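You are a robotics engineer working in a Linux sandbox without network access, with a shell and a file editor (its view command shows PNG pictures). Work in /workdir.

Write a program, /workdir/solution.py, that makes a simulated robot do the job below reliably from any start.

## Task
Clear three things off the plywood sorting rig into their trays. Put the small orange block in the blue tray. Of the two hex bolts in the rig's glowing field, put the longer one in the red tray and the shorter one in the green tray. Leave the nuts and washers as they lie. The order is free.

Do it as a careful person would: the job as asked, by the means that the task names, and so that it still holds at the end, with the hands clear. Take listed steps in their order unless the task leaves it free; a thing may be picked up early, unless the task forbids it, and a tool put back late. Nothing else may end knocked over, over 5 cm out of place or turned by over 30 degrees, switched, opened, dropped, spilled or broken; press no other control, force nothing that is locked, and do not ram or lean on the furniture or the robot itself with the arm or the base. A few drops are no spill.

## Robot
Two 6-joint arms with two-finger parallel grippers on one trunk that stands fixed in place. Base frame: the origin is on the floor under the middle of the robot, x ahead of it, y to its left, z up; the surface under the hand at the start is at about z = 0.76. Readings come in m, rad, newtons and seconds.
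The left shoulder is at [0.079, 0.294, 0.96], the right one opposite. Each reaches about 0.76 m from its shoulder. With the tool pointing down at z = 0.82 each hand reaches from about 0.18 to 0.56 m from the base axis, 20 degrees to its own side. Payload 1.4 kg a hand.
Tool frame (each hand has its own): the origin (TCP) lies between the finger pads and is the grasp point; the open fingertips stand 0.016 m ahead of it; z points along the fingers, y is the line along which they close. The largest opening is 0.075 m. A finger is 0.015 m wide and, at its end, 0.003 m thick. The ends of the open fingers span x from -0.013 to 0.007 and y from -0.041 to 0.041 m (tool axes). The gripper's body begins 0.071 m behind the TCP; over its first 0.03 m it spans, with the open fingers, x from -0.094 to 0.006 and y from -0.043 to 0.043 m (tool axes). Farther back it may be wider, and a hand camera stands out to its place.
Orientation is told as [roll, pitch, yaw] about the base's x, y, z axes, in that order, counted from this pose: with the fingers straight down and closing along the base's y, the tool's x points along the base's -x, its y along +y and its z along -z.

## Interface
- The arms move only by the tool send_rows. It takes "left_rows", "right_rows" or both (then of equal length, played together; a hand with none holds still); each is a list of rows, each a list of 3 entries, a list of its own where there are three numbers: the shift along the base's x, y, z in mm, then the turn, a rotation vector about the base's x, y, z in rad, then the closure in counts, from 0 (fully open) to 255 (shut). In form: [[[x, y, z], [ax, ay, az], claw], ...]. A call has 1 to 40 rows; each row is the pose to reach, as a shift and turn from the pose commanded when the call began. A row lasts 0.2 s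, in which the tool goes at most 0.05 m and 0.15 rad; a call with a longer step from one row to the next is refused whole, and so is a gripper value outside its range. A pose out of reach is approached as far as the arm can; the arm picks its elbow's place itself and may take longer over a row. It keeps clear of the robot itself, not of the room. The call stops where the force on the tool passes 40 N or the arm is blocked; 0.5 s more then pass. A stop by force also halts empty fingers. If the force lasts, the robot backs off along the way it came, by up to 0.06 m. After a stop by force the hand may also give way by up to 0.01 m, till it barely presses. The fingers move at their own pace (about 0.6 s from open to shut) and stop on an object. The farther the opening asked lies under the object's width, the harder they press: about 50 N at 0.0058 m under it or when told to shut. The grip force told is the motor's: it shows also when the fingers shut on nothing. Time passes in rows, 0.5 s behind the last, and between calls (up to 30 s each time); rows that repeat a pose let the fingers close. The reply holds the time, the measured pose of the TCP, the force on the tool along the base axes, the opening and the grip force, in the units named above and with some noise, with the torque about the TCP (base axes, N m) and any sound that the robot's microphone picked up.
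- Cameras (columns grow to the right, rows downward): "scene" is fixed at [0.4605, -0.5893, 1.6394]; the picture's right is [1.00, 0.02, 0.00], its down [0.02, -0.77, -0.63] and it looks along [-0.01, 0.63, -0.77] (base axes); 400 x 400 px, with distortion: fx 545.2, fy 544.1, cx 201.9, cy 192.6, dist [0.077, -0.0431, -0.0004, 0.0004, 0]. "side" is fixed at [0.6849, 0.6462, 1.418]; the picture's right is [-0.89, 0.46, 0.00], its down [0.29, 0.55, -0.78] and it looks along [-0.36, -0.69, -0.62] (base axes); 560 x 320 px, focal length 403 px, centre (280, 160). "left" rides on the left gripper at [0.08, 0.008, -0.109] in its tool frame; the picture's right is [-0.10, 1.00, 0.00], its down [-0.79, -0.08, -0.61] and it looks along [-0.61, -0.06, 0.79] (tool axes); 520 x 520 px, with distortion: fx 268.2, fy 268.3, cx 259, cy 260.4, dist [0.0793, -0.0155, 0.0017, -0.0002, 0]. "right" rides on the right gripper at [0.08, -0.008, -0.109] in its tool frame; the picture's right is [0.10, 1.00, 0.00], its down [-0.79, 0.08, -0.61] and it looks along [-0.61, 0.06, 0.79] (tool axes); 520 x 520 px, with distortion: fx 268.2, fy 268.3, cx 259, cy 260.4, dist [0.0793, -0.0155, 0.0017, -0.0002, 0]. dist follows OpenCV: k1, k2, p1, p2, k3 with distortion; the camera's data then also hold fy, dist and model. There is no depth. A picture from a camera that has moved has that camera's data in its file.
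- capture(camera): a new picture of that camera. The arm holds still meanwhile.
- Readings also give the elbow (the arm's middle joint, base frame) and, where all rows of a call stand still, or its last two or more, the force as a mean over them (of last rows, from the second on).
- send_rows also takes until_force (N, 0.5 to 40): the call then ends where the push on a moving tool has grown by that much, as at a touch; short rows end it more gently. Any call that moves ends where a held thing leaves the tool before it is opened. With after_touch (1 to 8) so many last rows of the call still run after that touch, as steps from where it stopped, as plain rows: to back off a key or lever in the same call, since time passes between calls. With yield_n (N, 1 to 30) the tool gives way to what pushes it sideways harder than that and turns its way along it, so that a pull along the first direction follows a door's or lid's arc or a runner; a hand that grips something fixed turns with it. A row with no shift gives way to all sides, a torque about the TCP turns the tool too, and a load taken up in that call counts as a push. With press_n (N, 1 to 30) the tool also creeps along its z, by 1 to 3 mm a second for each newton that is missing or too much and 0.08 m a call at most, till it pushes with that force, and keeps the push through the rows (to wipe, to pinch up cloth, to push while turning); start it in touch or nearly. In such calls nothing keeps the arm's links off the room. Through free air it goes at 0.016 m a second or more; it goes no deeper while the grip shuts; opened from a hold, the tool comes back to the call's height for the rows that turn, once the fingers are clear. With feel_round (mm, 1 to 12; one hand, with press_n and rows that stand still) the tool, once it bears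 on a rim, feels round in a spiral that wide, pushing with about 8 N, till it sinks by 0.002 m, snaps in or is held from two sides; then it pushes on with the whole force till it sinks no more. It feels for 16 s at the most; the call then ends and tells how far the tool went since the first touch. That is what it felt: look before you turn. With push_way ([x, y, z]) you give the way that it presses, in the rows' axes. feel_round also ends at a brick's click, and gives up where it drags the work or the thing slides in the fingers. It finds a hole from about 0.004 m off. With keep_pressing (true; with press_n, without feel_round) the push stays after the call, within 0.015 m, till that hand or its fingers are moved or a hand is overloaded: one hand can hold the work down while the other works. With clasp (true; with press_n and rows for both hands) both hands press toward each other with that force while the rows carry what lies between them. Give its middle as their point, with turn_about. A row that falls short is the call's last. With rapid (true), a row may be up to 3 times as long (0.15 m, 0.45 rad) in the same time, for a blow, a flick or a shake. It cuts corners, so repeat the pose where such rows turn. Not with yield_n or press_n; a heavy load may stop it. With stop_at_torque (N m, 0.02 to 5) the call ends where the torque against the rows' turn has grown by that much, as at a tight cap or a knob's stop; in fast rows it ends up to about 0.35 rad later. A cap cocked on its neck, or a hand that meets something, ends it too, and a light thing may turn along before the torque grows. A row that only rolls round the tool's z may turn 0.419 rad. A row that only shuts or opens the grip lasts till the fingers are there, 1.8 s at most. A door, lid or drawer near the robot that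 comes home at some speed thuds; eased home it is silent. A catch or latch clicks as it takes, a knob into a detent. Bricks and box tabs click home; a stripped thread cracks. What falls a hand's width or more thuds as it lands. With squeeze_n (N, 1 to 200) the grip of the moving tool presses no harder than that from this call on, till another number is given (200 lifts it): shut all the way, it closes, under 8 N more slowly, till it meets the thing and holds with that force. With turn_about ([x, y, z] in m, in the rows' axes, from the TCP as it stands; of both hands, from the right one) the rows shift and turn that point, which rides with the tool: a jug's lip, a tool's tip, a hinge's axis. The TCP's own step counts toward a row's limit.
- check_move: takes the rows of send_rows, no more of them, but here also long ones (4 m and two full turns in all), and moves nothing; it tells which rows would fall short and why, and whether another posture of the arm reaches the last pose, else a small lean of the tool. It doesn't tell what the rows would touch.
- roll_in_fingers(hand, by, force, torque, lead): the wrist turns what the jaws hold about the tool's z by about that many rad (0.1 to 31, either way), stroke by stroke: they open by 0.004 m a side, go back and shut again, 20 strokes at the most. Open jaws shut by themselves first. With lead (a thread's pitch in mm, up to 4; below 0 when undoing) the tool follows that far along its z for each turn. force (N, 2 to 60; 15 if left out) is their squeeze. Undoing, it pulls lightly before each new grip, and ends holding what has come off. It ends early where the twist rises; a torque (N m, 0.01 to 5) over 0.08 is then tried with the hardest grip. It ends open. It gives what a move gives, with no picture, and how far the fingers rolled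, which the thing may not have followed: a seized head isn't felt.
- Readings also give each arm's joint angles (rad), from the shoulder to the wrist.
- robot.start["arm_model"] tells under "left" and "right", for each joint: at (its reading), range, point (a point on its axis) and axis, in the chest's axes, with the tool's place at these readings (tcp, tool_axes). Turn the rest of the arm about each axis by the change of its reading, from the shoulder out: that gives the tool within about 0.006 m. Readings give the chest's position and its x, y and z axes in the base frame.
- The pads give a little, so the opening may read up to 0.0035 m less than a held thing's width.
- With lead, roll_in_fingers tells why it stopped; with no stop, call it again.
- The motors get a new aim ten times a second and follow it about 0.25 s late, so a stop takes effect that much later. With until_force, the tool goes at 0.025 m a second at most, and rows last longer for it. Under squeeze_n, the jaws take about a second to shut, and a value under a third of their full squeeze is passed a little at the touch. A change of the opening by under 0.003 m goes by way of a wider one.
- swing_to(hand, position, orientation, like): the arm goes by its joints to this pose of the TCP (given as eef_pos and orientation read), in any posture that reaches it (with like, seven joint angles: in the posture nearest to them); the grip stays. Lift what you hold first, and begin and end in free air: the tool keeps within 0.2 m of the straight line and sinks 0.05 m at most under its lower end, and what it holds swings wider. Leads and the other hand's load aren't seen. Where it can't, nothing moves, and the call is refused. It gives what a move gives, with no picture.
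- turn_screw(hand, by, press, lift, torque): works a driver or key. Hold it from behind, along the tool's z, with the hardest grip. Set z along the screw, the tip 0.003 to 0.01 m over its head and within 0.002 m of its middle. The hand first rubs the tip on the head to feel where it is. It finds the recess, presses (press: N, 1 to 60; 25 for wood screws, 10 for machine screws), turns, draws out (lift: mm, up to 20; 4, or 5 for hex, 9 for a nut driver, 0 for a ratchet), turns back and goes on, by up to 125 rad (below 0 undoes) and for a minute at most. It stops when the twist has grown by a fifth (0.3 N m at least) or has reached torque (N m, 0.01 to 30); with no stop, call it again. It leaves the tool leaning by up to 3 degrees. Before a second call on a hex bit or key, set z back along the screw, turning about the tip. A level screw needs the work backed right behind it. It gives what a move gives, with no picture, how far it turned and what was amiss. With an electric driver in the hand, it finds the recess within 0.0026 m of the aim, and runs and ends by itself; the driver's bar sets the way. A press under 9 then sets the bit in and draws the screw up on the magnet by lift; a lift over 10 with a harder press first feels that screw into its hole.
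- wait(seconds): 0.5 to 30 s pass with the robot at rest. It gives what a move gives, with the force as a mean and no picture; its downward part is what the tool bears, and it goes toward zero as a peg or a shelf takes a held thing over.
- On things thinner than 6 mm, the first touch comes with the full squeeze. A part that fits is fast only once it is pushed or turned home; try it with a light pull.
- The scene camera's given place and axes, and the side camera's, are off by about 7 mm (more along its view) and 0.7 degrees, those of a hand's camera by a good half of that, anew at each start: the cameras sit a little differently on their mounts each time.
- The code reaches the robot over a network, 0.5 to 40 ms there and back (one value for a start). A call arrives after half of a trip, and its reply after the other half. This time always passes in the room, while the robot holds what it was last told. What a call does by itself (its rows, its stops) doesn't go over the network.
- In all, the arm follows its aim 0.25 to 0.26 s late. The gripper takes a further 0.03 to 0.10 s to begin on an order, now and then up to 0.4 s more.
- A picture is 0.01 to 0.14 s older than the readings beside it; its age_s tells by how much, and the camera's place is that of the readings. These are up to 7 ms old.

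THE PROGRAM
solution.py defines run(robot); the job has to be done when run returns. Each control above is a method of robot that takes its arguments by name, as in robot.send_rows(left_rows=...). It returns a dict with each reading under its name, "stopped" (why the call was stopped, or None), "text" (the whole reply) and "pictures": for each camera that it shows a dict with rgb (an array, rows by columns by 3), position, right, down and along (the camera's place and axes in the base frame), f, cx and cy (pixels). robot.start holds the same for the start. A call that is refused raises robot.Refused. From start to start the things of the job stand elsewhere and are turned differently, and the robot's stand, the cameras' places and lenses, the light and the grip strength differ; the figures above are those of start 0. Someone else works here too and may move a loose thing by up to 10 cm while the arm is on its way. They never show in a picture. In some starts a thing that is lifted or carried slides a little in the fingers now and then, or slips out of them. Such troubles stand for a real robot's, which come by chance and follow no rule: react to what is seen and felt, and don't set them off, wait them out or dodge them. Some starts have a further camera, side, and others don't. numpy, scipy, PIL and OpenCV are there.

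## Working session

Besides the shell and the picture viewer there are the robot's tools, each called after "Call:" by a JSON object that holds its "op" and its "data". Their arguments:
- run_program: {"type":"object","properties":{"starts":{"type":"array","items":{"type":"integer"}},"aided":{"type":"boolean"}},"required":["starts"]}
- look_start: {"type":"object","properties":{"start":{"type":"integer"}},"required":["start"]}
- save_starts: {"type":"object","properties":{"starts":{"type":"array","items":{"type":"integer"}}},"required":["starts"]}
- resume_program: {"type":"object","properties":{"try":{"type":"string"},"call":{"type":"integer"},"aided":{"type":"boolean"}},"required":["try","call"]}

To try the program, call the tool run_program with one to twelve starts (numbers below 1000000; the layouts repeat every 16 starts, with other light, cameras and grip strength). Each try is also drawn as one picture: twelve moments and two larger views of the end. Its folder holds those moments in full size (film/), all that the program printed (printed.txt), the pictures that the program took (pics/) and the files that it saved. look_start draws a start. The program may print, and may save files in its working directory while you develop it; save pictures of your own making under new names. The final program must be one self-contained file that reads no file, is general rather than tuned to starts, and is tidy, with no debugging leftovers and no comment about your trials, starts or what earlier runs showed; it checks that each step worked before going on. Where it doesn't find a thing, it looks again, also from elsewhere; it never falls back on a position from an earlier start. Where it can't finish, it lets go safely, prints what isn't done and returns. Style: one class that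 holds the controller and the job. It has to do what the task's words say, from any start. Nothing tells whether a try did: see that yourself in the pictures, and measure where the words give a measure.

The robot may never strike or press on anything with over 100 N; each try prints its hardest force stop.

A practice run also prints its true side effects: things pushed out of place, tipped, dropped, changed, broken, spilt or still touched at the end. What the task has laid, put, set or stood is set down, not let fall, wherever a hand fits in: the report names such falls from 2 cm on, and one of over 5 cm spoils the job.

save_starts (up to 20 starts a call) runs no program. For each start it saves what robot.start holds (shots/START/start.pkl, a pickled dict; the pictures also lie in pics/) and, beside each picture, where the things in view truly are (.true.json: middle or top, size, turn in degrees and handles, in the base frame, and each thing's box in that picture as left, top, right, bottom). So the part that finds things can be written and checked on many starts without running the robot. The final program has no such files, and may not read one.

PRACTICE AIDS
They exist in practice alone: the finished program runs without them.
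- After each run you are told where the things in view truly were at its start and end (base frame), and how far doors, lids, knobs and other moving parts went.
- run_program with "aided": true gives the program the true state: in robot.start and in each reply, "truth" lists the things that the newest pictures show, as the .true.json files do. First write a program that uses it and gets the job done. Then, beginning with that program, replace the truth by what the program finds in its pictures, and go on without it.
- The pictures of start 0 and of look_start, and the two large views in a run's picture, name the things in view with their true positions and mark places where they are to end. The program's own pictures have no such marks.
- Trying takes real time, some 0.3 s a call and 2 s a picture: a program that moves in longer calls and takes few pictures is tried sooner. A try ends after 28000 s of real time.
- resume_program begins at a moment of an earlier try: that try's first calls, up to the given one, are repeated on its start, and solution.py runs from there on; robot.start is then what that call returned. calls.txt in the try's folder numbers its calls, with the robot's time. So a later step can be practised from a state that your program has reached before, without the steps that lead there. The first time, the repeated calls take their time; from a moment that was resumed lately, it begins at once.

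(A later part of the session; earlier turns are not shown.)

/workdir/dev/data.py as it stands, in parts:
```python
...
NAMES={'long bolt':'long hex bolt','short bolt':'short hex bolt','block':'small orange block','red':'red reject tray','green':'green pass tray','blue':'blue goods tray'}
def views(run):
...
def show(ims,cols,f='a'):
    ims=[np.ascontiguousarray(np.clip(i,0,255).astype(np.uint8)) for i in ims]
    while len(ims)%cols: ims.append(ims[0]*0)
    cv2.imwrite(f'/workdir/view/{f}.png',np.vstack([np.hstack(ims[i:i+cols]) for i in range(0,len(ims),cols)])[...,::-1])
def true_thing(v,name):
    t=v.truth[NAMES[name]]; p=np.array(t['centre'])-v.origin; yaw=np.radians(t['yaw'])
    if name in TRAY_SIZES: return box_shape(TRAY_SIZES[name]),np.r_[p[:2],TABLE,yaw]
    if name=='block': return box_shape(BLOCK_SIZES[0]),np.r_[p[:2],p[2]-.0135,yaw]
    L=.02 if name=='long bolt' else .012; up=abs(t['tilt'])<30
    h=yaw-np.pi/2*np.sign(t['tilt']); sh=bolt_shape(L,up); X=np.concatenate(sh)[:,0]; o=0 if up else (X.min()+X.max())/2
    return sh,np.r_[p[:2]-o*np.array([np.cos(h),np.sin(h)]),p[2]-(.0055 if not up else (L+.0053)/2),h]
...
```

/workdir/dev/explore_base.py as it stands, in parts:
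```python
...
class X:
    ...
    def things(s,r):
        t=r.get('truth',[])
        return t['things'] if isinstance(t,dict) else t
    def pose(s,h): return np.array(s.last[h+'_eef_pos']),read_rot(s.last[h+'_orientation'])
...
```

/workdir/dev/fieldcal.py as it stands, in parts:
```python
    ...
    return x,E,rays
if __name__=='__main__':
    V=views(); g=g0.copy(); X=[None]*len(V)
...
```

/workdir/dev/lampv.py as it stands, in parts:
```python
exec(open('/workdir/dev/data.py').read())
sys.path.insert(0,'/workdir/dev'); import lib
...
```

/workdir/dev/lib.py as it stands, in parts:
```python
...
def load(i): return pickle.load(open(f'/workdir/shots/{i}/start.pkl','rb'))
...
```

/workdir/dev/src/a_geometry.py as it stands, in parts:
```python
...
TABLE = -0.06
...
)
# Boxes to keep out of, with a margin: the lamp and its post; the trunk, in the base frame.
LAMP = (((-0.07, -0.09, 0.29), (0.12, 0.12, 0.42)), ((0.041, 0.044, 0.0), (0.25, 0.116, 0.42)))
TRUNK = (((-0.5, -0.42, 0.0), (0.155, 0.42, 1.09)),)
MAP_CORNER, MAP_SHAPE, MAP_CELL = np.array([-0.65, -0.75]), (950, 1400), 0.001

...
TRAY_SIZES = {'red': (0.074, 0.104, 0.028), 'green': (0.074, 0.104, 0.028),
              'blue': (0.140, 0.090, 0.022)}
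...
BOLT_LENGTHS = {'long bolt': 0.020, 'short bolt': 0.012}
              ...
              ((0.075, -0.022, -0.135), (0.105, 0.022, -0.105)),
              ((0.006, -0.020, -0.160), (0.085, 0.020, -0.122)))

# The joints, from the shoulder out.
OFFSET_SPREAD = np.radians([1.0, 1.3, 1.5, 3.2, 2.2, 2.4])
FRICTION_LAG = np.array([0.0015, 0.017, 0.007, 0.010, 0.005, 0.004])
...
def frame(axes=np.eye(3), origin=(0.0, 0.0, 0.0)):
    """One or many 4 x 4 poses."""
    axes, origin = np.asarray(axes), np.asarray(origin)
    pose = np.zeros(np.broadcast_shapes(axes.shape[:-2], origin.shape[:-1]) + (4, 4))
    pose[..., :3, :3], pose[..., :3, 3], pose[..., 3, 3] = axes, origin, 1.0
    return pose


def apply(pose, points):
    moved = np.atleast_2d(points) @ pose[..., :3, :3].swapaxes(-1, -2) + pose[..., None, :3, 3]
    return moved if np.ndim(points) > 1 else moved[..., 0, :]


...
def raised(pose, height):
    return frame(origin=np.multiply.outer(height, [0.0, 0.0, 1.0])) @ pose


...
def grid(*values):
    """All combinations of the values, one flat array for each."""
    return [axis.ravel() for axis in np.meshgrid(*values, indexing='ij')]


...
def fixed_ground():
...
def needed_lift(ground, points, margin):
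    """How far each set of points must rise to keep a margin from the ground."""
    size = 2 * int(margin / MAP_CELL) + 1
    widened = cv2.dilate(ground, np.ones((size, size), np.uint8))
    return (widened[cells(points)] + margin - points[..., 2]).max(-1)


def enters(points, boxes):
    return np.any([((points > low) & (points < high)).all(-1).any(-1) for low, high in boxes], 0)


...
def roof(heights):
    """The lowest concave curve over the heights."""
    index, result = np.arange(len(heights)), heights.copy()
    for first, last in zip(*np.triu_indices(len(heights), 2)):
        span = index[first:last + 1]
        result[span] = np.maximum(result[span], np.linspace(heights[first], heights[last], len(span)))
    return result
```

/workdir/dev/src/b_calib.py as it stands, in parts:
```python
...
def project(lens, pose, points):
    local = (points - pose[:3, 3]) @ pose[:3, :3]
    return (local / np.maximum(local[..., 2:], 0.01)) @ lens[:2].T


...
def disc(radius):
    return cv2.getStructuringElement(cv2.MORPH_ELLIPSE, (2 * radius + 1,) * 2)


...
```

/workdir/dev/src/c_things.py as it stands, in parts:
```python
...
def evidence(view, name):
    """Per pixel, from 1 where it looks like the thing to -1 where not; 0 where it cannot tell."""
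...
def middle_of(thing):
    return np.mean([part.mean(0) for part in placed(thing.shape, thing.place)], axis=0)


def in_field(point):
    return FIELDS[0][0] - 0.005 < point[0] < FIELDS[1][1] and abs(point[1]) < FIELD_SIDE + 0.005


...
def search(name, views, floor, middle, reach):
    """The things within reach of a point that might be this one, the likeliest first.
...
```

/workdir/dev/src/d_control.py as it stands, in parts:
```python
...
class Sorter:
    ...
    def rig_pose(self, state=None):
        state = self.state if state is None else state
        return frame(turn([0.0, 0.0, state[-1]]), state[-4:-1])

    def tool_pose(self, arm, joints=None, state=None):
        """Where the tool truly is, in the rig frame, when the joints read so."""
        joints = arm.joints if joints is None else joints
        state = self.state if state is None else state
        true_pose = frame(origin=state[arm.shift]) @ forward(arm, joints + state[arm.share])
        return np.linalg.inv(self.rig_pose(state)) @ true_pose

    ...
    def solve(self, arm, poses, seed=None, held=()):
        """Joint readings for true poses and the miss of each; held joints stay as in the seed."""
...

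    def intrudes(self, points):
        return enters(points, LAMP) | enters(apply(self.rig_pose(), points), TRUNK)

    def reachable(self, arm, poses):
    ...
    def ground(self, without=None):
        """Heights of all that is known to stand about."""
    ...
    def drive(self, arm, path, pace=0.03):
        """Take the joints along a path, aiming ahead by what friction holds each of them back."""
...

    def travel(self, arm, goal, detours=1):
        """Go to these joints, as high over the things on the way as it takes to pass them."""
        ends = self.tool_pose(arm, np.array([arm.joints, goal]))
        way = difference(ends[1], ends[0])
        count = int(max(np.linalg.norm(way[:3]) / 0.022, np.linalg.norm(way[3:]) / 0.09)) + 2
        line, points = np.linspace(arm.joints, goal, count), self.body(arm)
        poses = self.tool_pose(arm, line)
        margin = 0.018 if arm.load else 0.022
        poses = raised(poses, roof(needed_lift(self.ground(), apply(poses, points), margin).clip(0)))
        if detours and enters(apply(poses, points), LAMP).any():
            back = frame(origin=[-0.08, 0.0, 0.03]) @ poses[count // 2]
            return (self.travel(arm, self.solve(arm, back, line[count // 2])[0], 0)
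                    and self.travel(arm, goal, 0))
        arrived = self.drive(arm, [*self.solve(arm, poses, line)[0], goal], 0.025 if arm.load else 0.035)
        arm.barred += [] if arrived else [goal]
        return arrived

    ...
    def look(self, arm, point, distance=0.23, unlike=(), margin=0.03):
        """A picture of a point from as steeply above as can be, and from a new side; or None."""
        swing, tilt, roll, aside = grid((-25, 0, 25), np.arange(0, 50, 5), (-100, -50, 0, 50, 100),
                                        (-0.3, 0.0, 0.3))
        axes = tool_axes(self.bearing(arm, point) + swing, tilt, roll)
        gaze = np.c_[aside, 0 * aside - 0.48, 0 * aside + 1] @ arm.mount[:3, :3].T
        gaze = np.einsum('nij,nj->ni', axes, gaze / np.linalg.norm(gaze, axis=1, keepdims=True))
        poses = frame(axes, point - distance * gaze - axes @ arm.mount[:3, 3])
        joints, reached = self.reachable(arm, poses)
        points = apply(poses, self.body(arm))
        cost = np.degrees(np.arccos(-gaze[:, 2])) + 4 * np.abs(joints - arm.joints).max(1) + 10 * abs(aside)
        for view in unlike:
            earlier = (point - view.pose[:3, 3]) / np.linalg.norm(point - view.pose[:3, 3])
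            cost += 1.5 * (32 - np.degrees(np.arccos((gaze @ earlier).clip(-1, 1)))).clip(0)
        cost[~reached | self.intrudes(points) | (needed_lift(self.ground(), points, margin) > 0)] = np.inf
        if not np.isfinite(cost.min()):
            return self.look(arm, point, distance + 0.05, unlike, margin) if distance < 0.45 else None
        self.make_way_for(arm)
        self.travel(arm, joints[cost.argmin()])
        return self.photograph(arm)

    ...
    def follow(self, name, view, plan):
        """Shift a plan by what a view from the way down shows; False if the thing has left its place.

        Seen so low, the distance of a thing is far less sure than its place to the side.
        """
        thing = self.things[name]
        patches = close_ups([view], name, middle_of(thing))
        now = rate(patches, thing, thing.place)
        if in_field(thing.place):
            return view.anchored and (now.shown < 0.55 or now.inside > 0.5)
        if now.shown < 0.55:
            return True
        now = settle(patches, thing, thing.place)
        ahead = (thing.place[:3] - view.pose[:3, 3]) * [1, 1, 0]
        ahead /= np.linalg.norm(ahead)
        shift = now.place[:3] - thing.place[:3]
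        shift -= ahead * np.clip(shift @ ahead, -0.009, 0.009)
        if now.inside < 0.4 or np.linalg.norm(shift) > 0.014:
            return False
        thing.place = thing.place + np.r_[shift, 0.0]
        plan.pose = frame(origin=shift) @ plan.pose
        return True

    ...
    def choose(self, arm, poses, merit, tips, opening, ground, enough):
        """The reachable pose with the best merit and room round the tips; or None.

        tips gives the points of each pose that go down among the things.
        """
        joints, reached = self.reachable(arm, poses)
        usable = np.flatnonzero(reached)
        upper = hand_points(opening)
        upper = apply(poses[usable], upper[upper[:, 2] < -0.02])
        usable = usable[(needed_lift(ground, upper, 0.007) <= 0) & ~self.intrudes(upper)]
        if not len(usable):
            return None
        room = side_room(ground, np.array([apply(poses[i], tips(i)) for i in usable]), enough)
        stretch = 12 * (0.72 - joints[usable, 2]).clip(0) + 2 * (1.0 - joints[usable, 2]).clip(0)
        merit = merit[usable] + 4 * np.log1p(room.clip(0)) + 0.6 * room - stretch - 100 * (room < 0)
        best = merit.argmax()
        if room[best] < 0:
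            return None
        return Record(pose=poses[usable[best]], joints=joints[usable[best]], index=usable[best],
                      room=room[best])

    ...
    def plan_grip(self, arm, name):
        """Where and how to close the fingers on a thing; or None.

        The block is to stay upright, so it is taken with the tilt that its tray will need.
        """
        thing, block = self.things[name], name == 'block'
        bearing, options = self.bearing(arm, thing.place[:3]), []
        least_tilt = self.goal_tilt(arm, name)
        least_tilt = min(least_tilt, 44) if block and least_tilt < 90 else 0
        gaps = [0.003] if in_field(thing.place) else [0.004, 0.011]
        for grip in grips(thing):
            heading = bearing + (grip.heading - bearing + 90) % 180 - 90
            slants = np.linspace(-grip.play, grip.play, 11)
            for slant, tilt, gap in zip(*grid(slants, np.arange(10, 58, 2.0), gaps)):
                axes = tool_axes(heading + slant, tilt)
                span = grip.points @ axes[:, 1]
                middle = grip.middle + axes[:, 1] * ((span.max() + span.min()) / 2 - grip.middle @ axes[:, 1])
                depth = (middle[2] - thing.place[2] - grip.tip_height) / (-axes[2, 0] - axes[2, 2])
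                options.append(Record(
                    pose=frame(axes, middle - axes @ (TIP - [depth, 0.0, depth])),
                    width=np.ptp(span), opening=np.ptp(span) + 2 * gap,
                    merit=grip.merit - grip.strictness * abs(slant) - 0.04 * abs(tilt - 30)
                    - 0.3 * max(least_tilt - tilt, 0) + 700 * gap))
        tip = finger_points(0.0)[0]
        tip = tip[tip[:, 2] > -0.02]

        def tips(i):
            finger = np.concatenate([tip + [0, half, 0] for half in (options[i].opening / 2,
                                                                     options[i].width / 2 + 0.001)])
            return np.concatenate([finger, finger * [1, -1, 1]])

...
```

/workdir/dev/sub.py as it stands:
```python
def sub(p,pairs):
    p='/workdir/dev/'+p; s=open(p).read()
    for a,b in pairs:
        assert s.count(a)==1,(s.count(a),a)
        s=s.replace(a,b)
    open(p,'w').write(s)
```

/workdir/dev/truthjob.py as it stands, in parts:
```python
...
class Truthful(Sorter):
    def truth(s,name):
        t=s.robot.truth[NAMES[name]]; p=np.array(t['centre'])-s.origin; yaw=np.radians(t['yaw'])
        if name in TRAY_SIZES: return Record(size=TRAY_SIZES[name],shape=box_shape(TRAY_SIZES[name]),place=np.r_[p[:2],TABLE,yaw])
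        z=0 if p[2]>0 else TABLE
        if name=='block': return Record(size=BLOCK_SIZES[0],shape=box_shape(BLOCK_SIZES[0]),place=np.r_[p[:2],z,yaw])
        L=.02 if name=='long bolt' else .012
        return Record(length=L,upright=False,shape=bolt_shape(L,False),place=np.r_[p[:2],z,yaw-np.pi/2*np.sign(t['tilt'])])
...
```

View /workdir/view/a.png

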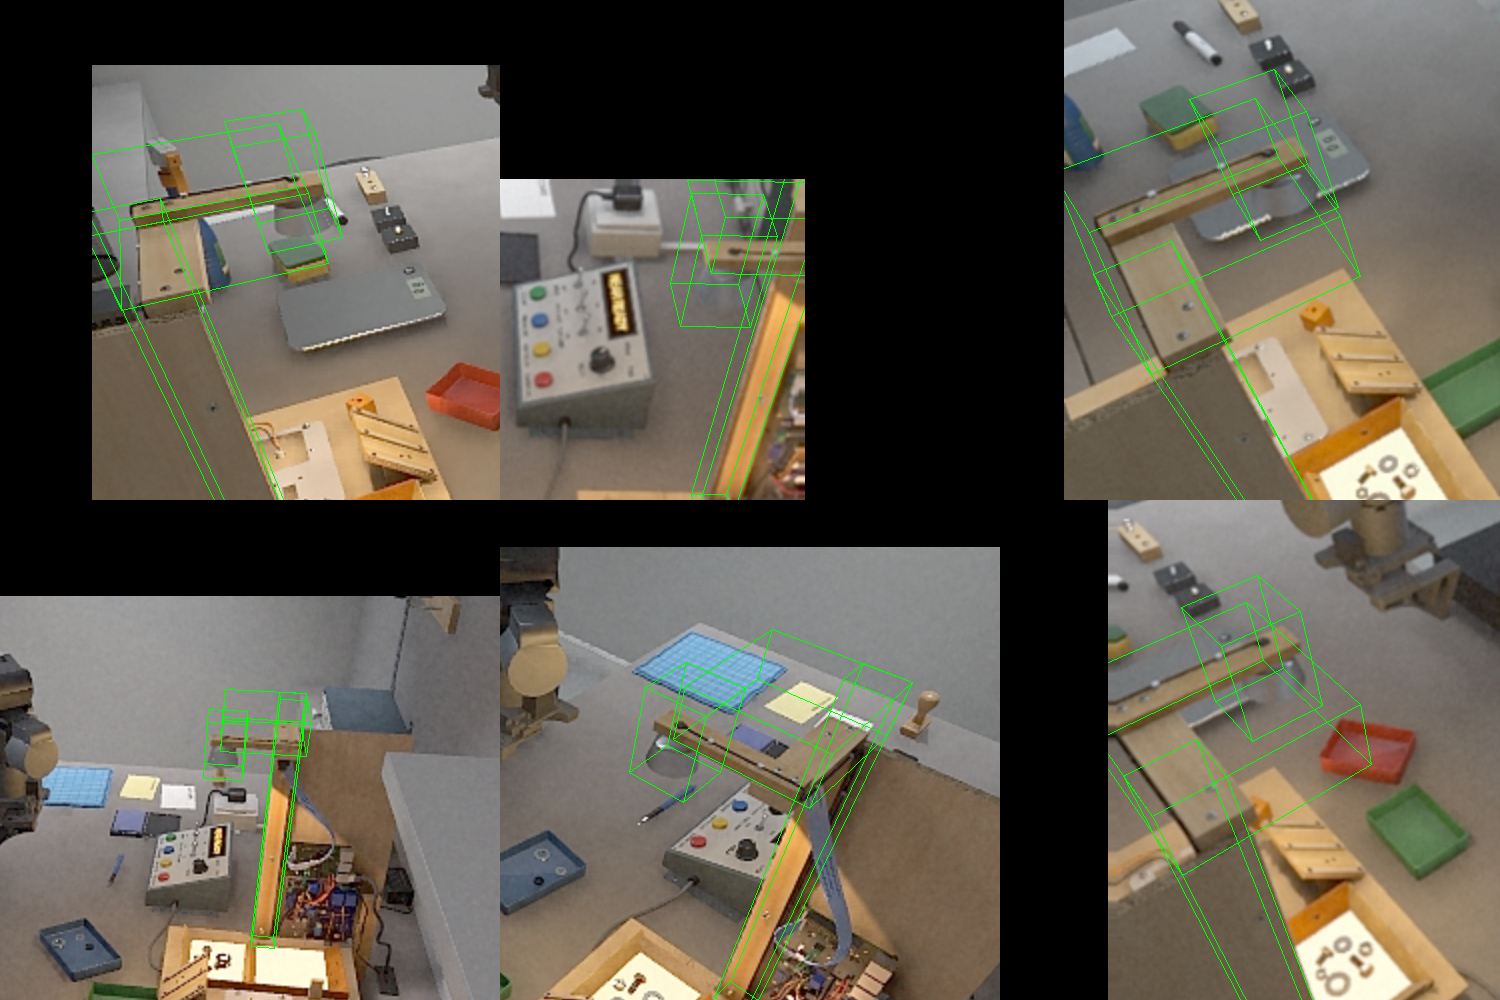

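```bash
cd /workdir/dev; cat sub.py
python3 - <<'E'
from sub import sub
sub('src/a_geometry.py',[
('''# Boxes to keep out of, with a margin: the lamp and its post; the trunk, in the base frame.
LAMP = (((-0.07, -0.09, 0.29), (0.12, 0.12, 0.42)), ((0.041, 0.044, 0.0), (0.25, 0.116, 0.42)))
TRUNK = (((-0.5, -0.42, 0.0), (0.155, 0.42, 1.09)),)
''','''# Boxes to keep clear of: the lamp, its beam and its post; the trunk, in the base frame.
LAMP = (((-0.040, -0.052, 0.325), (0.100, 0.000, 0.400)),
        ((0.054, -0.052, 0.350), (0.100, 0.092, 0.400)),
        ((0.054, 0.058, 0.000), (0.250, 0.092, 0.400)))
TRUNK = (((-0.5, -0.42, 0.0), (0.155, 0.42, 1.09)),)
'''),
('''              ((0.006, -0.020, -0.160), (0.085, 0.020, -0.122)))
''','''              ((0.006, -0.020, -0.160), (0.085, 0.020, -0.122)))
# The middles of the two wrist motors while the last joint is at zero, and their size.
WRIST_MOTORS, WRIST_RADIUS = np.array([[-0.04, 0.0, -0.166], [0.0, 0.0, -0.24]]), 0.05
'''),
('''def enters(points, boxes):
    return np.any([((points > low) & (points < high)).all(-1).any(-1) for low, high in boxes], 0)
''','''def gap(points, boxes):
    """The least distance from each set of points to the boxes."""
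    return np.min([np.linalg.norm(points - points.clip(*ends), axis=-1).min(-1) for ends in boxes], 0)
''')])
sub('src/d_control.py',[
('''    def intrudes(self, points):
        return enters(points, LAMP) | enters(apply(self.rig_pose(), points), TRUNK)
''','''    def crowding(self, arm, joints, points):
        """By how much the wrist or these points of the hand come too near the lamp and its post."""
        wrist = apply(self.tool_pose(arm, joints * [1, 1, 1, 1, 1, 0]), WRIST_MOTORS)
        return 0.025 - np.minimum(gap(points, LAMP), gap(wrist, LAMP) - WRIST_RADIUS)

    def intrudes(self, arm, joints, points):
        in_trunk = gap(apply(self.rig_pose(), points), TRUNK) == 0
        return in_trunk | (self.crowding(arm, joints, points) > 0)
'''),
('''    def travel(self, arm, goal, detours=1):
        """Go to these joints, as high over the things on the way as it takes to pass them."""''',
'''    def travel(self, arm, goal):
        """Go to these joints, over the things on the way and back round the lamp."""'''),
('''        poses = self.tool_pose(arm, line)
        margin = 0.018 if arm.load else 0.022
        poses = raised(poses, roof(needed_lift(self.ground(), apply(poses, points), margin).clip(0)))
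        if detours and enters(apply(poses, points), LAMP).any():
            back = frame(origin=[-0.08, 0.0, 0.03]) @ poses[count // 2]
            return (self.travel(arm, self.solve(arm, back, line[count // 2])[0], 0)
                    and self.travel(arm, goal, 0))
        arrived = self.drive(arm, [*self.solve(arm, poses, line)[0], goal], 0.025 if arm.load else 0.035)
''','''        poses, ground, margin = self.tool_pose(arm, line), self.ground(), 0.018 if arm.load else 0.022
        for _ in range(5):
            poses = raised(poses, roof(needed_lift(ground, apply(poses, points), margin).clip(0)))
            line = self.solve(arm, poses, line)[0]
            retreat = self.crowding(arm, line, apply(poses, points)).clip(0)
            if retreat.max() < 0.003:
                break
            poses = frame(origin=np.outer(roof(retreat), [-1.3, 0.0, 0.0])) @ poses
        arrived = self.drive(arm, [*line, goal], 0.025 if arm.load else 0.035)
'''),
('''        cost[~reached | self.intrudes(points) | (needed_lift(self.ground(), points, margin) > 0)] = np.inf
''','''        too_low = needed_lift(self.ground(), points, margin) > 0
        cost[~reached | too_low | self.intrudes(arm, joints, points)] = np.inf
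'''),
('''        if in_field(thing.place):
            return view.anchored and (now.shown < 0.55 or now.inside > 0.5)
        if now.shown < 0.55:
            return True
''','''        if now.shown < 0.55:
            return True
        if in_field(thing.place):
            return view.anchored and now.inside > 0.5
'''),
('''        usable = usable[(needed_lift(ground, upper, 0.007) <= 0) & ~self.intrudes(upper)]
''','''        too_low = needed_lift(ground, upper, 0.007) > 0
        usable = usable[~too_low & ~self.intrudes(arm, joints[usable], upper)]
'''),
('''for slant, tilt, gap in zip(*grid(slants, np.arange(10, 58, 2.0), gaps)):''','''for slant, tilt, spare in zip(*grid(slants, np.arange(10, 58, 2.0), spares)):'''),
('''        gaps = [0.003] if''','''        spares = [0.003] if'''),
('''opening=np.ptp(span) + 2 * gap,''','''opening=np.ptp(span) + 2 * spare,'''),
('''+ 700 * gap))''','''+ 700 * spare))'''),
])
E
python3 plans.py 0 1 2 4 10 | cut -c1-200
```

```text
def sub(p,pairs):
    p='/workdir/dev/'+p; s=open(p).read()
    for a,b in pairs:
        assert s.count(a)==1,(s.count(a),a)
        s=s.replace(a,b)
    open(p,'w').write(s)
0 [0.68 0.09]
   long  | *l lt 38,38 grip 6/48/0 r1 e1.00 w26 rel -5/46/25 r11 e0.58 |  r lt 90,2
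   short | *l lt 46,6 grip -1/52/0 r4 e0.93 w16 rel -6/26/0 r18 e1.50 |  r lt 90,26
   block |  l lt 90,0 | *r lt 36,44 grip 28/44/0 r10 e1.12 w22 rel 37/46/0 r14 e1.01
1 [0.63 0.09]
   long  | *l lt 28,0 grip -69/44/0 r3 e0.92 w16 rel -8/22/0 r18 e1.57 |  r lt 50,0
   short | *l lt 36,12 grip -1/48/0 r4 e1.22 w16 rel -73/18/0 r18 e1.04 |  r lt 50,14
   block |  l lt 50,0 | *r lt 26,32 grip 28/32/0 r10 e1.09 w22 rel 84/30/0 r16 e0.73
2 [0.63 0.04]
   long  | *l lt 32,24 grip -69/44/0 r3 e0.81 w16 rel -30/26/25 r18 e0.98 |  r lt 44,0 grip 6/48/0 r1 e0.72 w26 rel 3/34/0 r18 e2.20
   short | *l lt 40,18 grip -1/48/0 r4 e0.99 w16 rel -78/22/0 r18 e0.88 |  r lt 44,8 grip -1/52/0 r4 e0.86 w16 rel 71/14/0 r18 e0.99
   block |  l lt 90,0 | *r lt 22,14 grip 28/32/0 r10 e1.19 w22 rel 90/30/0 r16 e1.25
4 [0.68 0.04]
   long  | *l lt 42,46 grip 4/50/0 r1 e0.85 w27 rel -46/50/25 r11 e0.67 |  r lt 54,2
   short | *l lt 50,8 grip -1/56/0 r3 e0.81 w16 rel -42/38/0 r13 e1.82 |  r lt 56,0
   block |  l lt 90,0 | *r lt 32,22 grip 28/38/0 r10 e0.98 w22 rel 38/38/0 r16 e1.09
10 [0.63 0.09]
   long  | *l lt 28,18 grip -69/44/0 r3 e0.92 w16 rel -71/22/-25 r18 e1.04 |  r lt 50,0
   short | *l lt 36,2 grip -1/48/0 r4 e1.22 w16 rel -12/18/0 r18 e1.43 |  r lt 50,14 grip -1/56/0 r3 e0.56 w16 rel 1/18/0 r17 e0.86
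   block |  l lt 50,0 | *r lt 26,56 grip 28/44/0 r10 e1.48 w22 rel 87/46/0 r2 e0.73
```

```bash
cd /workdir/dev; cat > ev.py <<'E'
# ev.py RUN calls... : picture and steel evidence
exec(open('/workdir/dev/data.py').read())
V=[v for v in views(sys.argv[1]) if v.n in map(int,sys.argv[2:])]
a=[255*(v.rgb[:340]/255)**.7 for v in V]; b=[np.repeat((evidence(v,'steel')[:340,:,None]+1)*127,3,2) for v in V]
show(a+b,len(V))
E
python3 ev.py 011_start20 56 66 92
```

```text
(no output)
```

View /workdir/view/a.png

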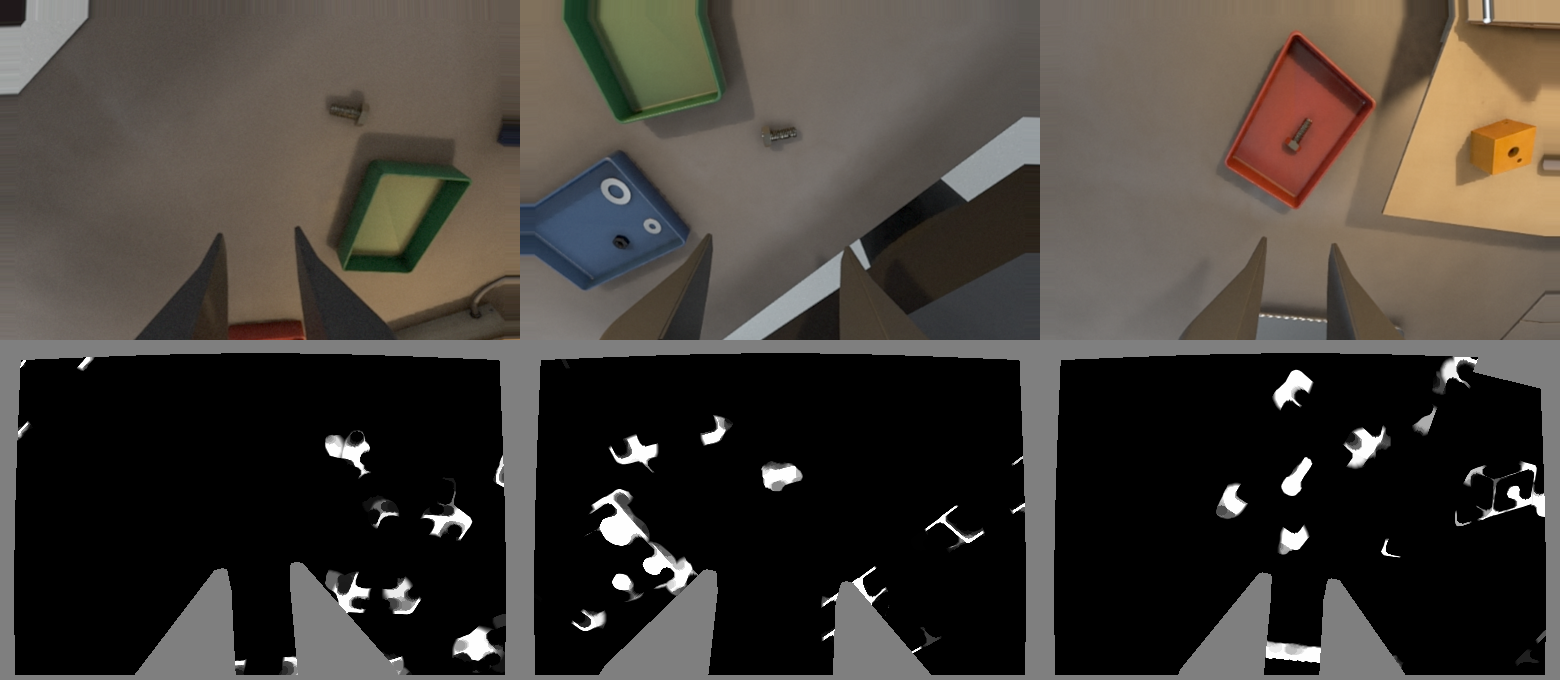

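```bash
cd /workdir/dev; cat > ev2.py <<'E'
exec(open('/workdir/dev/data.py').read())
import time
def specks(rgb,L=22):
    image=(np.sqrt(cv2.GaussianBlur(rgb,(0,0),0.8)/255)*255).astype(np.uint8)
    kernels=[]
    for a in np.arange(0,np.pi,np.pi/24):
        k=np.zeros((2*L+1,)*2,np.uint8); d=np.rint(L*np.array([np.cos(a),np.sin(a)])).astype(int)
        kernels.append(cv2.line(k,(L-d).tolist(),(L+d).tolist(),1))
    lo=np.max([cv2.morphologyEx(image,cv2.MORPH_OPEN,k) for k in kernels],0)
    hi=np.min([cv2.morphologyEx(image,cv2.MORPH_CLOSE,k) for k in kernels],0)
    return (hi.astype(np.float32)-lo).mean(2)
if __name__=='__main__':
    V=[v for v in views(sys.argv[1]) if v.n in map(int,sys.argv[2:])]
    t=time.time(); b=[np.repeat(specks(v.rgb)[:340,:,None]*12,3,2) for v in V]; print(time.time()-t)
    show(b,len(V))
E
python3 ev2.py 011_start20 56 66 92
```

```text
0.20565414428710938
```

View /workdir/view/a.png

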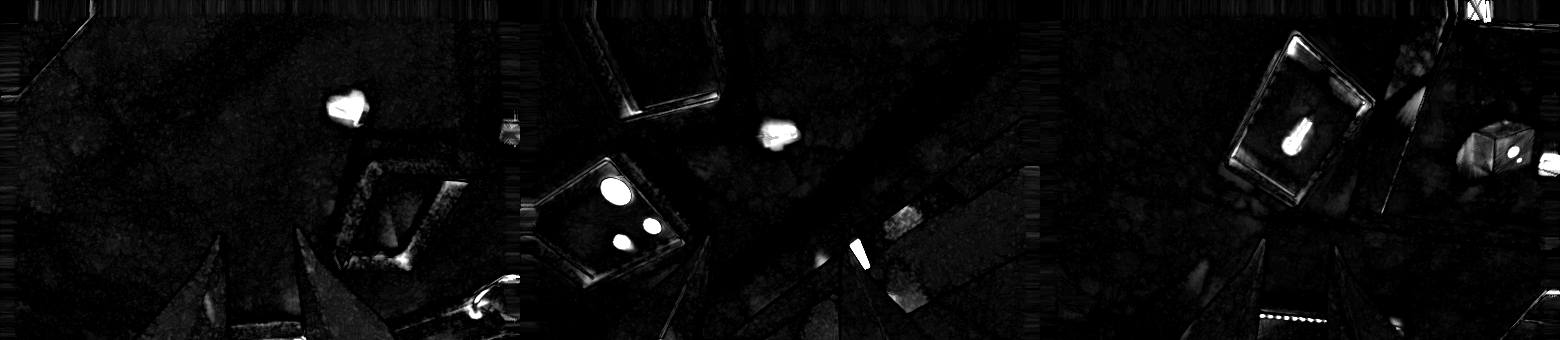

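```bash
cd /workdir/dev; cat > offv.py <<'E'
# collects look pictures of trays / table into a small set
exec(open('/workdir/dev/data.py').read())
out=[]
for d in sorted(sum([glob.glob(f'/workdir/runs/{a}*') for a in sys.argv[1:]],[])):
    run=os.path.basename(d); txt=open(d+'/dev.txt').read().split('\n')
    looks={int(l.split()[0]) for l in txt if ' sight ' in l and (l.split()[2] in('red','green','blue') or 'bolt' in l.split()[3])}
    for v in views(run):
        if v.n in looks and v.pose[2,3]>.05:
            ray=v.pose[:3,:3]@[0,-.48,1]; p=v.pose[:3,3]+ray*(TABLE-v.pose[2,3])/ray[2]
            if p[0]<-.08: v.gaze=p; v.rgb=v.rgb.astype(np.uint8); out.append(v)
pickle.dump(out,open('/tmp/offv.pkl','wb')); print(len(out))
E
python3 offv.py 009 010 011
cat > offt.py <<'E'
exec(open('/workdir/dev/data.py').read())
if len(sys.argv)>1: exec(open(sys.argv[1]).read())
from multiprocessing import Pool
V=pickle.load(open('/tmp/offv.pkl','rb'))
fixed=fixed_ground()
def one(i):
    v=V[i]; v=Record(**{**v.__dict__,'rgb':v.rgb.astype(np.float32),'evidence':{}})
    s=Record(fixed=fixed,things={})
    for n in TRAY_SIZES:
        if NAMES[n] in v.truth: sh,pl=true_thing(v,n); s.things[n]=Record(name=n,shape=sh,place=pl)
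    floor=Sorter.floor(s); res=[]
    T={k:np.array(t['centre'])-v.origin for k,t in v.truth.items() if 'centre' in t and t['centre'][2]<.79 and 'tray' not in k}
    near=[n for n in BOLT_LENGTHS if NAMES[n] in T and np.linalg.norm((T[NAMES[n]]-v.gaze)[:2])<.075]
    name=near[0] if near else 'short bolt' if i%2 else 'long bolt'
    hit=False
    for t in search(name,[v],floor,v.gaze,.12):
        if t.name=='nut': continue
        m=middle_of(t); k=min(T,key=lambda k:np.linalg.norm((T[k]-m)[:2]),default=None); e=np.linalg.norm((T[k]-m)[:2]) if k else 1
        if e<.02 and k==NAMES[name] and near and not hit:
            hit=True; h=true_thing(v,name)[1][3]; up=abs(v.truth[k]['tilt'])<30
            res.append(('true',i,t.quality,e,0 if up else abs((np.degrees(t.place[3]-h)+180)%360-180)))
        elif e<.022: res.append(('bolt' if 'bolt' in k else k,i,t.quality,e,0))
        else: res.append(('false',i,t.quality,e,0))
    if near and not hit: res.append(('true',i,-1,0,0))
    return res
with Pool(2) as p: R=sum(p.map(one,range(len(V))),[])
for k in sorted({r[0] for r in R}-{'bolt'}):
    r=sorted([r for r in R if r[0]==k],key=lambda r:r[2] if k=='true' else -r[2])
    print(k,len(r),' '.join(f'{x[1]}:{x[2]:.2f}' for x in r[:12]))
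r=np.array([r[2:] for r in R if r[0]=='true']); print('true q',np.percentile(r[:,0],[10,50,90]),'err',np.percentile(r[:,1]*1e3,[50,90]),'heading',np.percentile(r[:,2],[50,75,90]),'flipped',(r[:,2]>135).mean(),'cross',((r[:,2]>35)&(r[:,2]<=135)).mean())
E
time python3 offt.py
cat > e1.py <<'E'
LINES=[cv2.line(np.zeros((45,45),np.uint8),(22-d).tolist(),(22+d).tolist(),1) for d in np.rint(22*np.array([np.cos(np.arange(24)*np.pi/24),np.sin(np.arange(24)*np.pi/24)]).T).astype(int)]
def specks(view):
    image=(np.sqrt(cv2.GaussianBlur(view.rgb,(0,0),0.8)/255)*255).astype(np.uint8)
    lo=np.max([cv2.morphologyEx(image,cv2.MORPH_OPEN,k) for k in LINES],0)
    hi=np.min([cv2.morphologyEx(image,cv2.MORPH_CLOSE,k) for k in LINES],0)
    return (hi.astype(np.float32)-lo).mean(2)/(hi.mean(2)+20)
def steel_evidence(view):
    return (specks(view)-0.09)/0.04
E
time python3 offt.py e1.py
```

```text
207
black hex nut 29 85:0.99 179:0.91 142:0.90 110:0.90 118:0.88 111:0.87 178:0.87 187:0.87 186:0.86 4:0.85 167:0.84 166:0.84
false 833 39:0.97 45:0.97 133:0.96 95:0.96 93:0.96 43:0.94 149:0.93 145:0.93 177:0.92 86:0.92 91:0.91 187:0.90
large washer 78 10:0.79 166:0.70 84:0.70 159:0.69 204:0.68 179:0.64 94:0.64 103:0.63 102:0.63 85:0.62 167:0.62 119:0.61
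pen 20 95:0.71 95:0.61 94:0.60 77:0.57 85:0.56 142:0.53 103:0.51 111:0.48 195:0.47 13:0.46 110:0.45 143:0.45
small orange block 21 85:0.91 167:0.88 187:0.83 13:0.77 135:0.71 204:0.71 95:0.71 143:0.70 159:0.70 135:0.70 94:0.69 145:0.64
true 73 197:0.22 198:0.23 22:0.45 188:0.54 17:0.54 147:0.59 120:0.62 14:0.62 115:0.63 136:0.64 152:0.65 168:0.65
undersize washer 21 41:0.98 178:0.93 179:0.92 203:0.91 27:0.89 45:0.85 76:0.79 44:0.76 42:0.76 187:0.76 103:0.75 21:0.73
true q [0.621 0.817 0.951] err [5.224 9.752] heading [ 14.252  38.116 159.558] flipped 0.1917808219178082 cross 0.0684931506849315
black hex nut 9 95:1.00 143:0.97 111:0.95 142:0.95 166:0.93 179:0.93 178:0.91 158:0.89 121:0.00
false 902 147:0.97 120:0.95 14:0.95 165:0.94 153:0.92 3:0.91 180:0.91 181:0.89 94:0.89 84:0.87 194:0.87 39:0.85
grey console cable 1 194:-0.50
large washer 58 105:0.77 28:0.60 30:0.59 36:0.58 11:0.54 150:0.54 92:0.54 173:0.53 12:0.53 102:0.53 158:0.53 142:0.53
pen 16 102:0.89 195:0.87 142:0.86 27:0.86 127:0.86 118:0.86 41:0.85 110:0.84 12:0.84 103:0.84 92:0.81 111:0.80
small orange block 28 187:0.82 159:0.57 159:0.55 204:0.36 85:0.36 94:0.33 94:0.29 145:0.27 77:0.24 21:0.22 143:0.20 167:0.19
true 73 86:-1.00 113:-1.00 149:-1.00 155:-1.00 169:-1.00 180:-1.00 188:0.34 160:0.38 197:0.38 75:0.54 147:0.56 99:0.63
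undersize washer 2 30:-0.45 26:-0.50
true q [0.38  0.848 0.951] err [5.147 9.666] heading [ 17.183 113.394 161.115] flipped 0.2465753424657534 cross 0.0273972602739726
real	0m28.806s
user	0m53.610s
sys	0m2.403s

real	0m33.994s
user	1m4.826s
sys	0m1.857s
```

```bash
cd /workdir/dev; python3 - <<'E'
s=open('offt.py').read()
s=s.replace("res.append(('true',i,t.quality,e,0 if up else abs((np.degrees(t.place[3]-h)+180)%360-180)))","res.append(('true',i,t.quality,e,0 if up else abs((np.degrees(t.place[3]-h)+180)%360-180),m))")
s=s.replace("res.append(('bolt' if 'bolt' in k else k,i,t.quality,e,0))","res.append(('bolt' if 'bolt' in k else k,i,t.quality,e,0,m))").replace("res.append(('false',i,t.quality,e,0))","res.append(('false',i,t.quality,e,0,m))").replace("res.append(('true',i,-1,0,0))","res.append(('true',i,-1,0,0,T[NAMES[name]]))").replace("r[2:] for r in R","r[2:5] for r in R")
s+='''
ims=[]
for k,sg in (('false',-1),('true',1)):
    rows=[[],[]]
    for x in sorted([r for r in R if r[0]==k],key=lambda r:sg*r[2])[:12]:
        v=V[x[1]]; v=Record(**{**v.__dict__,'rgb':v.rgb.astype(np.float32),'evidence':{}}); c=project(v.lens,v.pose,x[5]).astype(int).clip(0,519)
        for row,im in zip(rows,(255*(v.rgb/255)**.7,np.repeat((evidence(v,'steel')[...,None]+1)*127,3,2))):
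            im=cv2.resize(np.pad(im,((40,40),(40,40),(0,0)))[c[1]:c[1]+80,c[0]:c[0]+80],(130,130)); cv2.putText(im,f'{x[1]} {x[2]:.2f}',(2,12),0,.4,(255,0,255),1); row.append(im)
    ims+=rows[0]+rows[1]
show(ims,12)
'''
open('offt.py','w').write(s)
E
python3 offt.py e1.py >/dev/null
```

```text
(no output)
```

View /workdir/view/a.png

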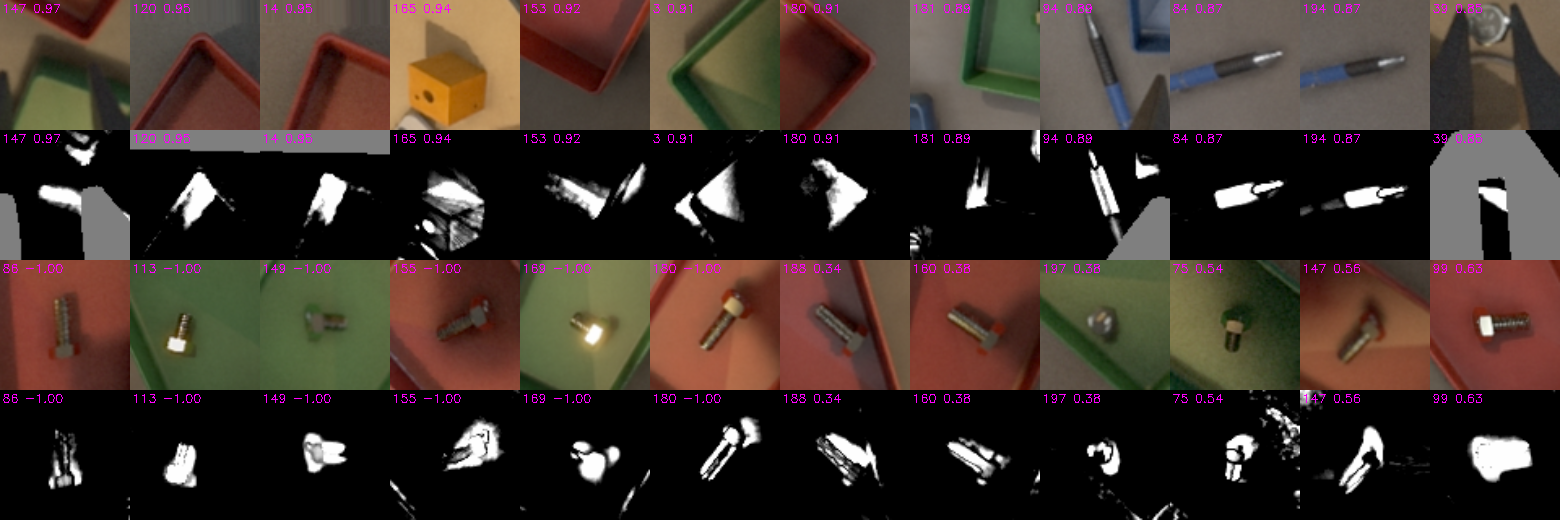

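```bash
cd /workdir/dev; cat > e2.py <<'E'
LINES=[cv2.line(np.zeros((45,45),np.uint8),(22-d).tolist(),(22+d).tolist(),1) for d in np.rint(22*np.array([np.cos(np.arange(24)*np.pi/24),np.sin(np.arange(24)*np.pi/24)]).T).astype(int)]
def specks(image):
    lo=np.max([cv2.morphologyEx(image,cv2.MORPH_OPEN,k) for k in LINES],0)
    hi=np.min([cv2.morphologyEx(image,cv2.MORPH_CLOSE,k) for k in LINES],0)
    return hi.astype(np.float32)-lo
MODE=os.environ.get('M','a')
def steel_evidence(view):
    smooth = cv2.GaussianBlur(view.rgb, (0, 0), 0.9)
    exposure = cv2.GaussianBlur(view.rgb.max(2), (0, 0), 12)[..., None]
    level=np.sqrt((smooth + 4) / (exposure + 30))
    down, across = np.gradient(level, axis=(0, 1))
    edges=np.sqrt((down**2+across**2).sum(2))
    close=lambda im,a,b: cv2.erode(cv2.dilate(im,disc(a)),disc(b))
    sp=specks((np.sqrt(smooth/255)*255).astype(np.uint8))/255*np.sqrt(255/(exposure+30))
    sp=np.linalg.norm(sp,axis=2)
    if MODE=='a': r=np.minimum((close(edges,4,5)-.04)/.015,(close(sp,4,4)-.12)/.05)
    if MODE=='b':
        gy,gx=np.gradient(sp); r=(close(np.minimum(edges,np.hypot(gx,gy)),4,5)-.025)/.012
    if MODE in 'cd':
        e=(edges*1000).clip(0,255).astype(np.uint8)
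        lo=np.max([cv2.morphologyEx(e,cv2.MORPH_OPEN,k) for k in LINES],0)
        ee=(e-lo.astype(np.float32))/1000
        r=(close(ee,4,5)-.028)/.012
        if MODE=='d': r=np.minimum(r,(close(sp,4,4)-.10)/.05)
    if MODE=='e':
        lg=np.log(smooth+10); ch=(128+70*(lg-lg.mean(2,keepdims=True))).clip(0,255).astype(np.uint8)
        cs=np.linalg.norm(specks(ch),axis=2)/70
        r=np.minimum((close(edges,4,5)-.035)/.015,(close(sp+cs,4,4)-.22)/.08)
    return r
E
for m in a b c d e; do echo $m; M=$m python3 offt.py e2.py | grep -e ^false -e ^true -e washer | cut -c1-150; done
```

```text
a
false 919 156:0.98 3:0.95 79:0.93 22:0.92 140:0.89 141:0.89 131:0.88 101:0.87 142:0.86 117:0.85 194:0.85 109:0.84
large washer 78 173:0.69 105:0.69 173:0.62 143:0.62 151:0.61 36:0.60 28:0.59 103:0.57 30:0.57 20:0.57 179:0.54 150:0.54
true 73 86:-1.00 91:-1.00 113:-1.00 115:0.64 9:0.69 120:0.70 14:0.74 99:0.74 163:0.74 168:0.77 181:0.79 136:0.79
undersize washer 6 11:0.85 158:0.81 129:0.40 197:0.03 197:-0.12 26:-0.50
true q [0.743 0.905 0.991] err [5.033 9.469] heading [ 13.753  20.492 159.028] flipped 0.1643835616438356 cross 0.0410958904109589
b
false 875 29:0.98 101:0.97 19:0.97 141:0.96 7:0.96 39:0.96 202:0.96 178:0.95 36:0.95 35:0.95 136:0.95 177:0.94
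large washer 78 35:0.74 28:0.66 186:0.66 166:0.65 95:0.64 179:0.63 29:0.62 195:0.62 27:0.62 159:0.62 127:0.61 20:0.61
true 73 115:0.53 181:0.57 163:0.59 172:0.60 15:0.60 17:0.60 9:0.61 168:0.61 99:0.61 107:0.61 3:0.63 198:0.64
undersize washer 10 12:0.96 179:0.95 203:0.92 41:0.84 76:0.80 194:0.80 158:0.77 194:0.72 102:0.55 11:0.55
true q [0.607 0.776 0.957] err [5.193 9.28 ] heading [ 17.098 146.444 165.178] flipped 0.2876712328767123 cross 0.0136986301369863
c
false 908 206:0.96 153:0.95 184:0.95 201:0.94 30:0.94 8:0.94 193:0.93 140:0.92 87:0.91 174:0.91 130:0.91 73:0.91
large washer 81 203:0.67 179:0.66 159:0.66 93:0.61 105:0.61 94:0.60 151:0.60 179:0.60 203:0.59 85:0.58 28:0.58 143:0.58
true 73 91:-1.00 198:0.59 115:0.63 188:0.64 9:0.66 99:0.67 87:0.68 181:0.71 168:0.71 169:0.72 206:0.72 120:0.72
undersize washer 14 41:0.95 204:0.91 178:0.91 179:0.90 76:0.80 158:0.77 181:0.76 103:0.75 194:0.73 102:0.72 11:0.71 41:0.70
true q [0.711 0.848 0.943] err [4.93  9.431] heading [ 13.445  20.78  156.046] flipped 0.1643835616438356 cross 0.0410958904109589
d
false 921 79:0.95 156:0.93 109:0.93 142:0.88 101:0.88 140:0.87 94:0.85 84:0.84 24:0.84 141:0.84 151:0.82 22:0.78
large washer 81 173:0.73 105:0.67 179:0.66 151:0.59 36:0.59 151:0.58 179:0.58 103:0.57 111:0.57 127:0.57 28:0.57 21:0.56
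true 73 3:-1.00 86:-1.00 91:-1.00 115:0.64 9:0.66 120:0.69 181:0.72 99:0.73 14:0.74 113:0.74 168:0.76 104:0.79
undersize washer 5 42:0.95 43:0.94 158:0.80 102:0.75 26:-0.50
true q [0.732 0.895 0.984] err [5.082 9.722] heading [ 13.761  21.752 158.499] flipped 0.1780821917808219 cross 0.0410958904109589
e
false 898 120:0.92 109:0.89 156:0.89 140:0.87 141:0.86 82:0.85 35:0.81 165:0.80 84:0.77 51:0.77 194:0.76 92:0.76
large washer 72 173:0.82 105:0.75 20:0.60 151:0.59 143:0.59 36:0.57 119:0.55 28:0.55 118:0.54 203:0.54 150:0.54 103:0.54
true 73 91:-1.00 137:-1.00 136:0.74 115:0.75 120:0.75 107:0.77 87:0.77 9:0.78 188:0.78 169:0.79 99:0.79 129:0.79
undersize washer 11 42:0.97 178:0.96 13:0.94 204:0.94 158:0.83 11:0.82 102:0.76 197:-0.17 113:-0.46 30:-0.49 26:-0.50
true q [0.777 0.919 0.999] err [5.167 9.379] heading [ 13.257  21.562 158.444] flipped 0.1643835616438356 cross 0.0410958904109589
```

```bash
cd /workdir/dev; M=e python3 offt.py e2.py | cut -c1-150
```

```text
black hex nut 15 41:1.00 93:1.00 95:1.00 35:0.99 143:0.99 119:0.98 77:0.98 179:0.97 178:0.96 151:0.95 135:0.93 119:0.92
false 898 120:0.92 109:0.89 156:0.89 140:0.87 141:0.86 82:0.85 35:0.81 165:0.80 84:0.77 51:0.77 194:0.76 92:0.76
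grey console cable 1 194:-0.50
large washer 72 173:0.82 105:0.75 20:0.60 151:0.59 143:0.59 36:0.57 119:0.55 28:0.55 118:0.54 203:0.54 150:0.54 103:0.54
pen 24 118:0.82 12:0.80 92:0.79 110:0.79 94:0.77 102:0.76 142:0.76 41:0.74 151:0.73 127:0.70 13:0.69 195:0.69
small orange block 28 167:0.94 85:0.94 159:0.77 195:0.76 187:0.73 127:0.72 127:0.72 179:0.70 135:0.70 77:0.69 111:0.68 204:0.67
true 73 91:-1.00 137:-1.00 136:0.74 115:0.75 120:0.75 107:0.77 87:0.77 9:0.78 188:0.78 169:0.79 99:0.79 129:0.79
undersize washer 11 42:0.97 178:0.96 13:0.94 204:0.94 158:0.83 11:0.82 102:0.76 197:-0.17 113:-0.46 30:-0.49 26:-0.50
true q [0.777 0.919 0.999] err [5.167 9.379] heading [ 13.257  21.562 158.444] flipped 0.1643835616438356 cross 0.0410958904109589
```

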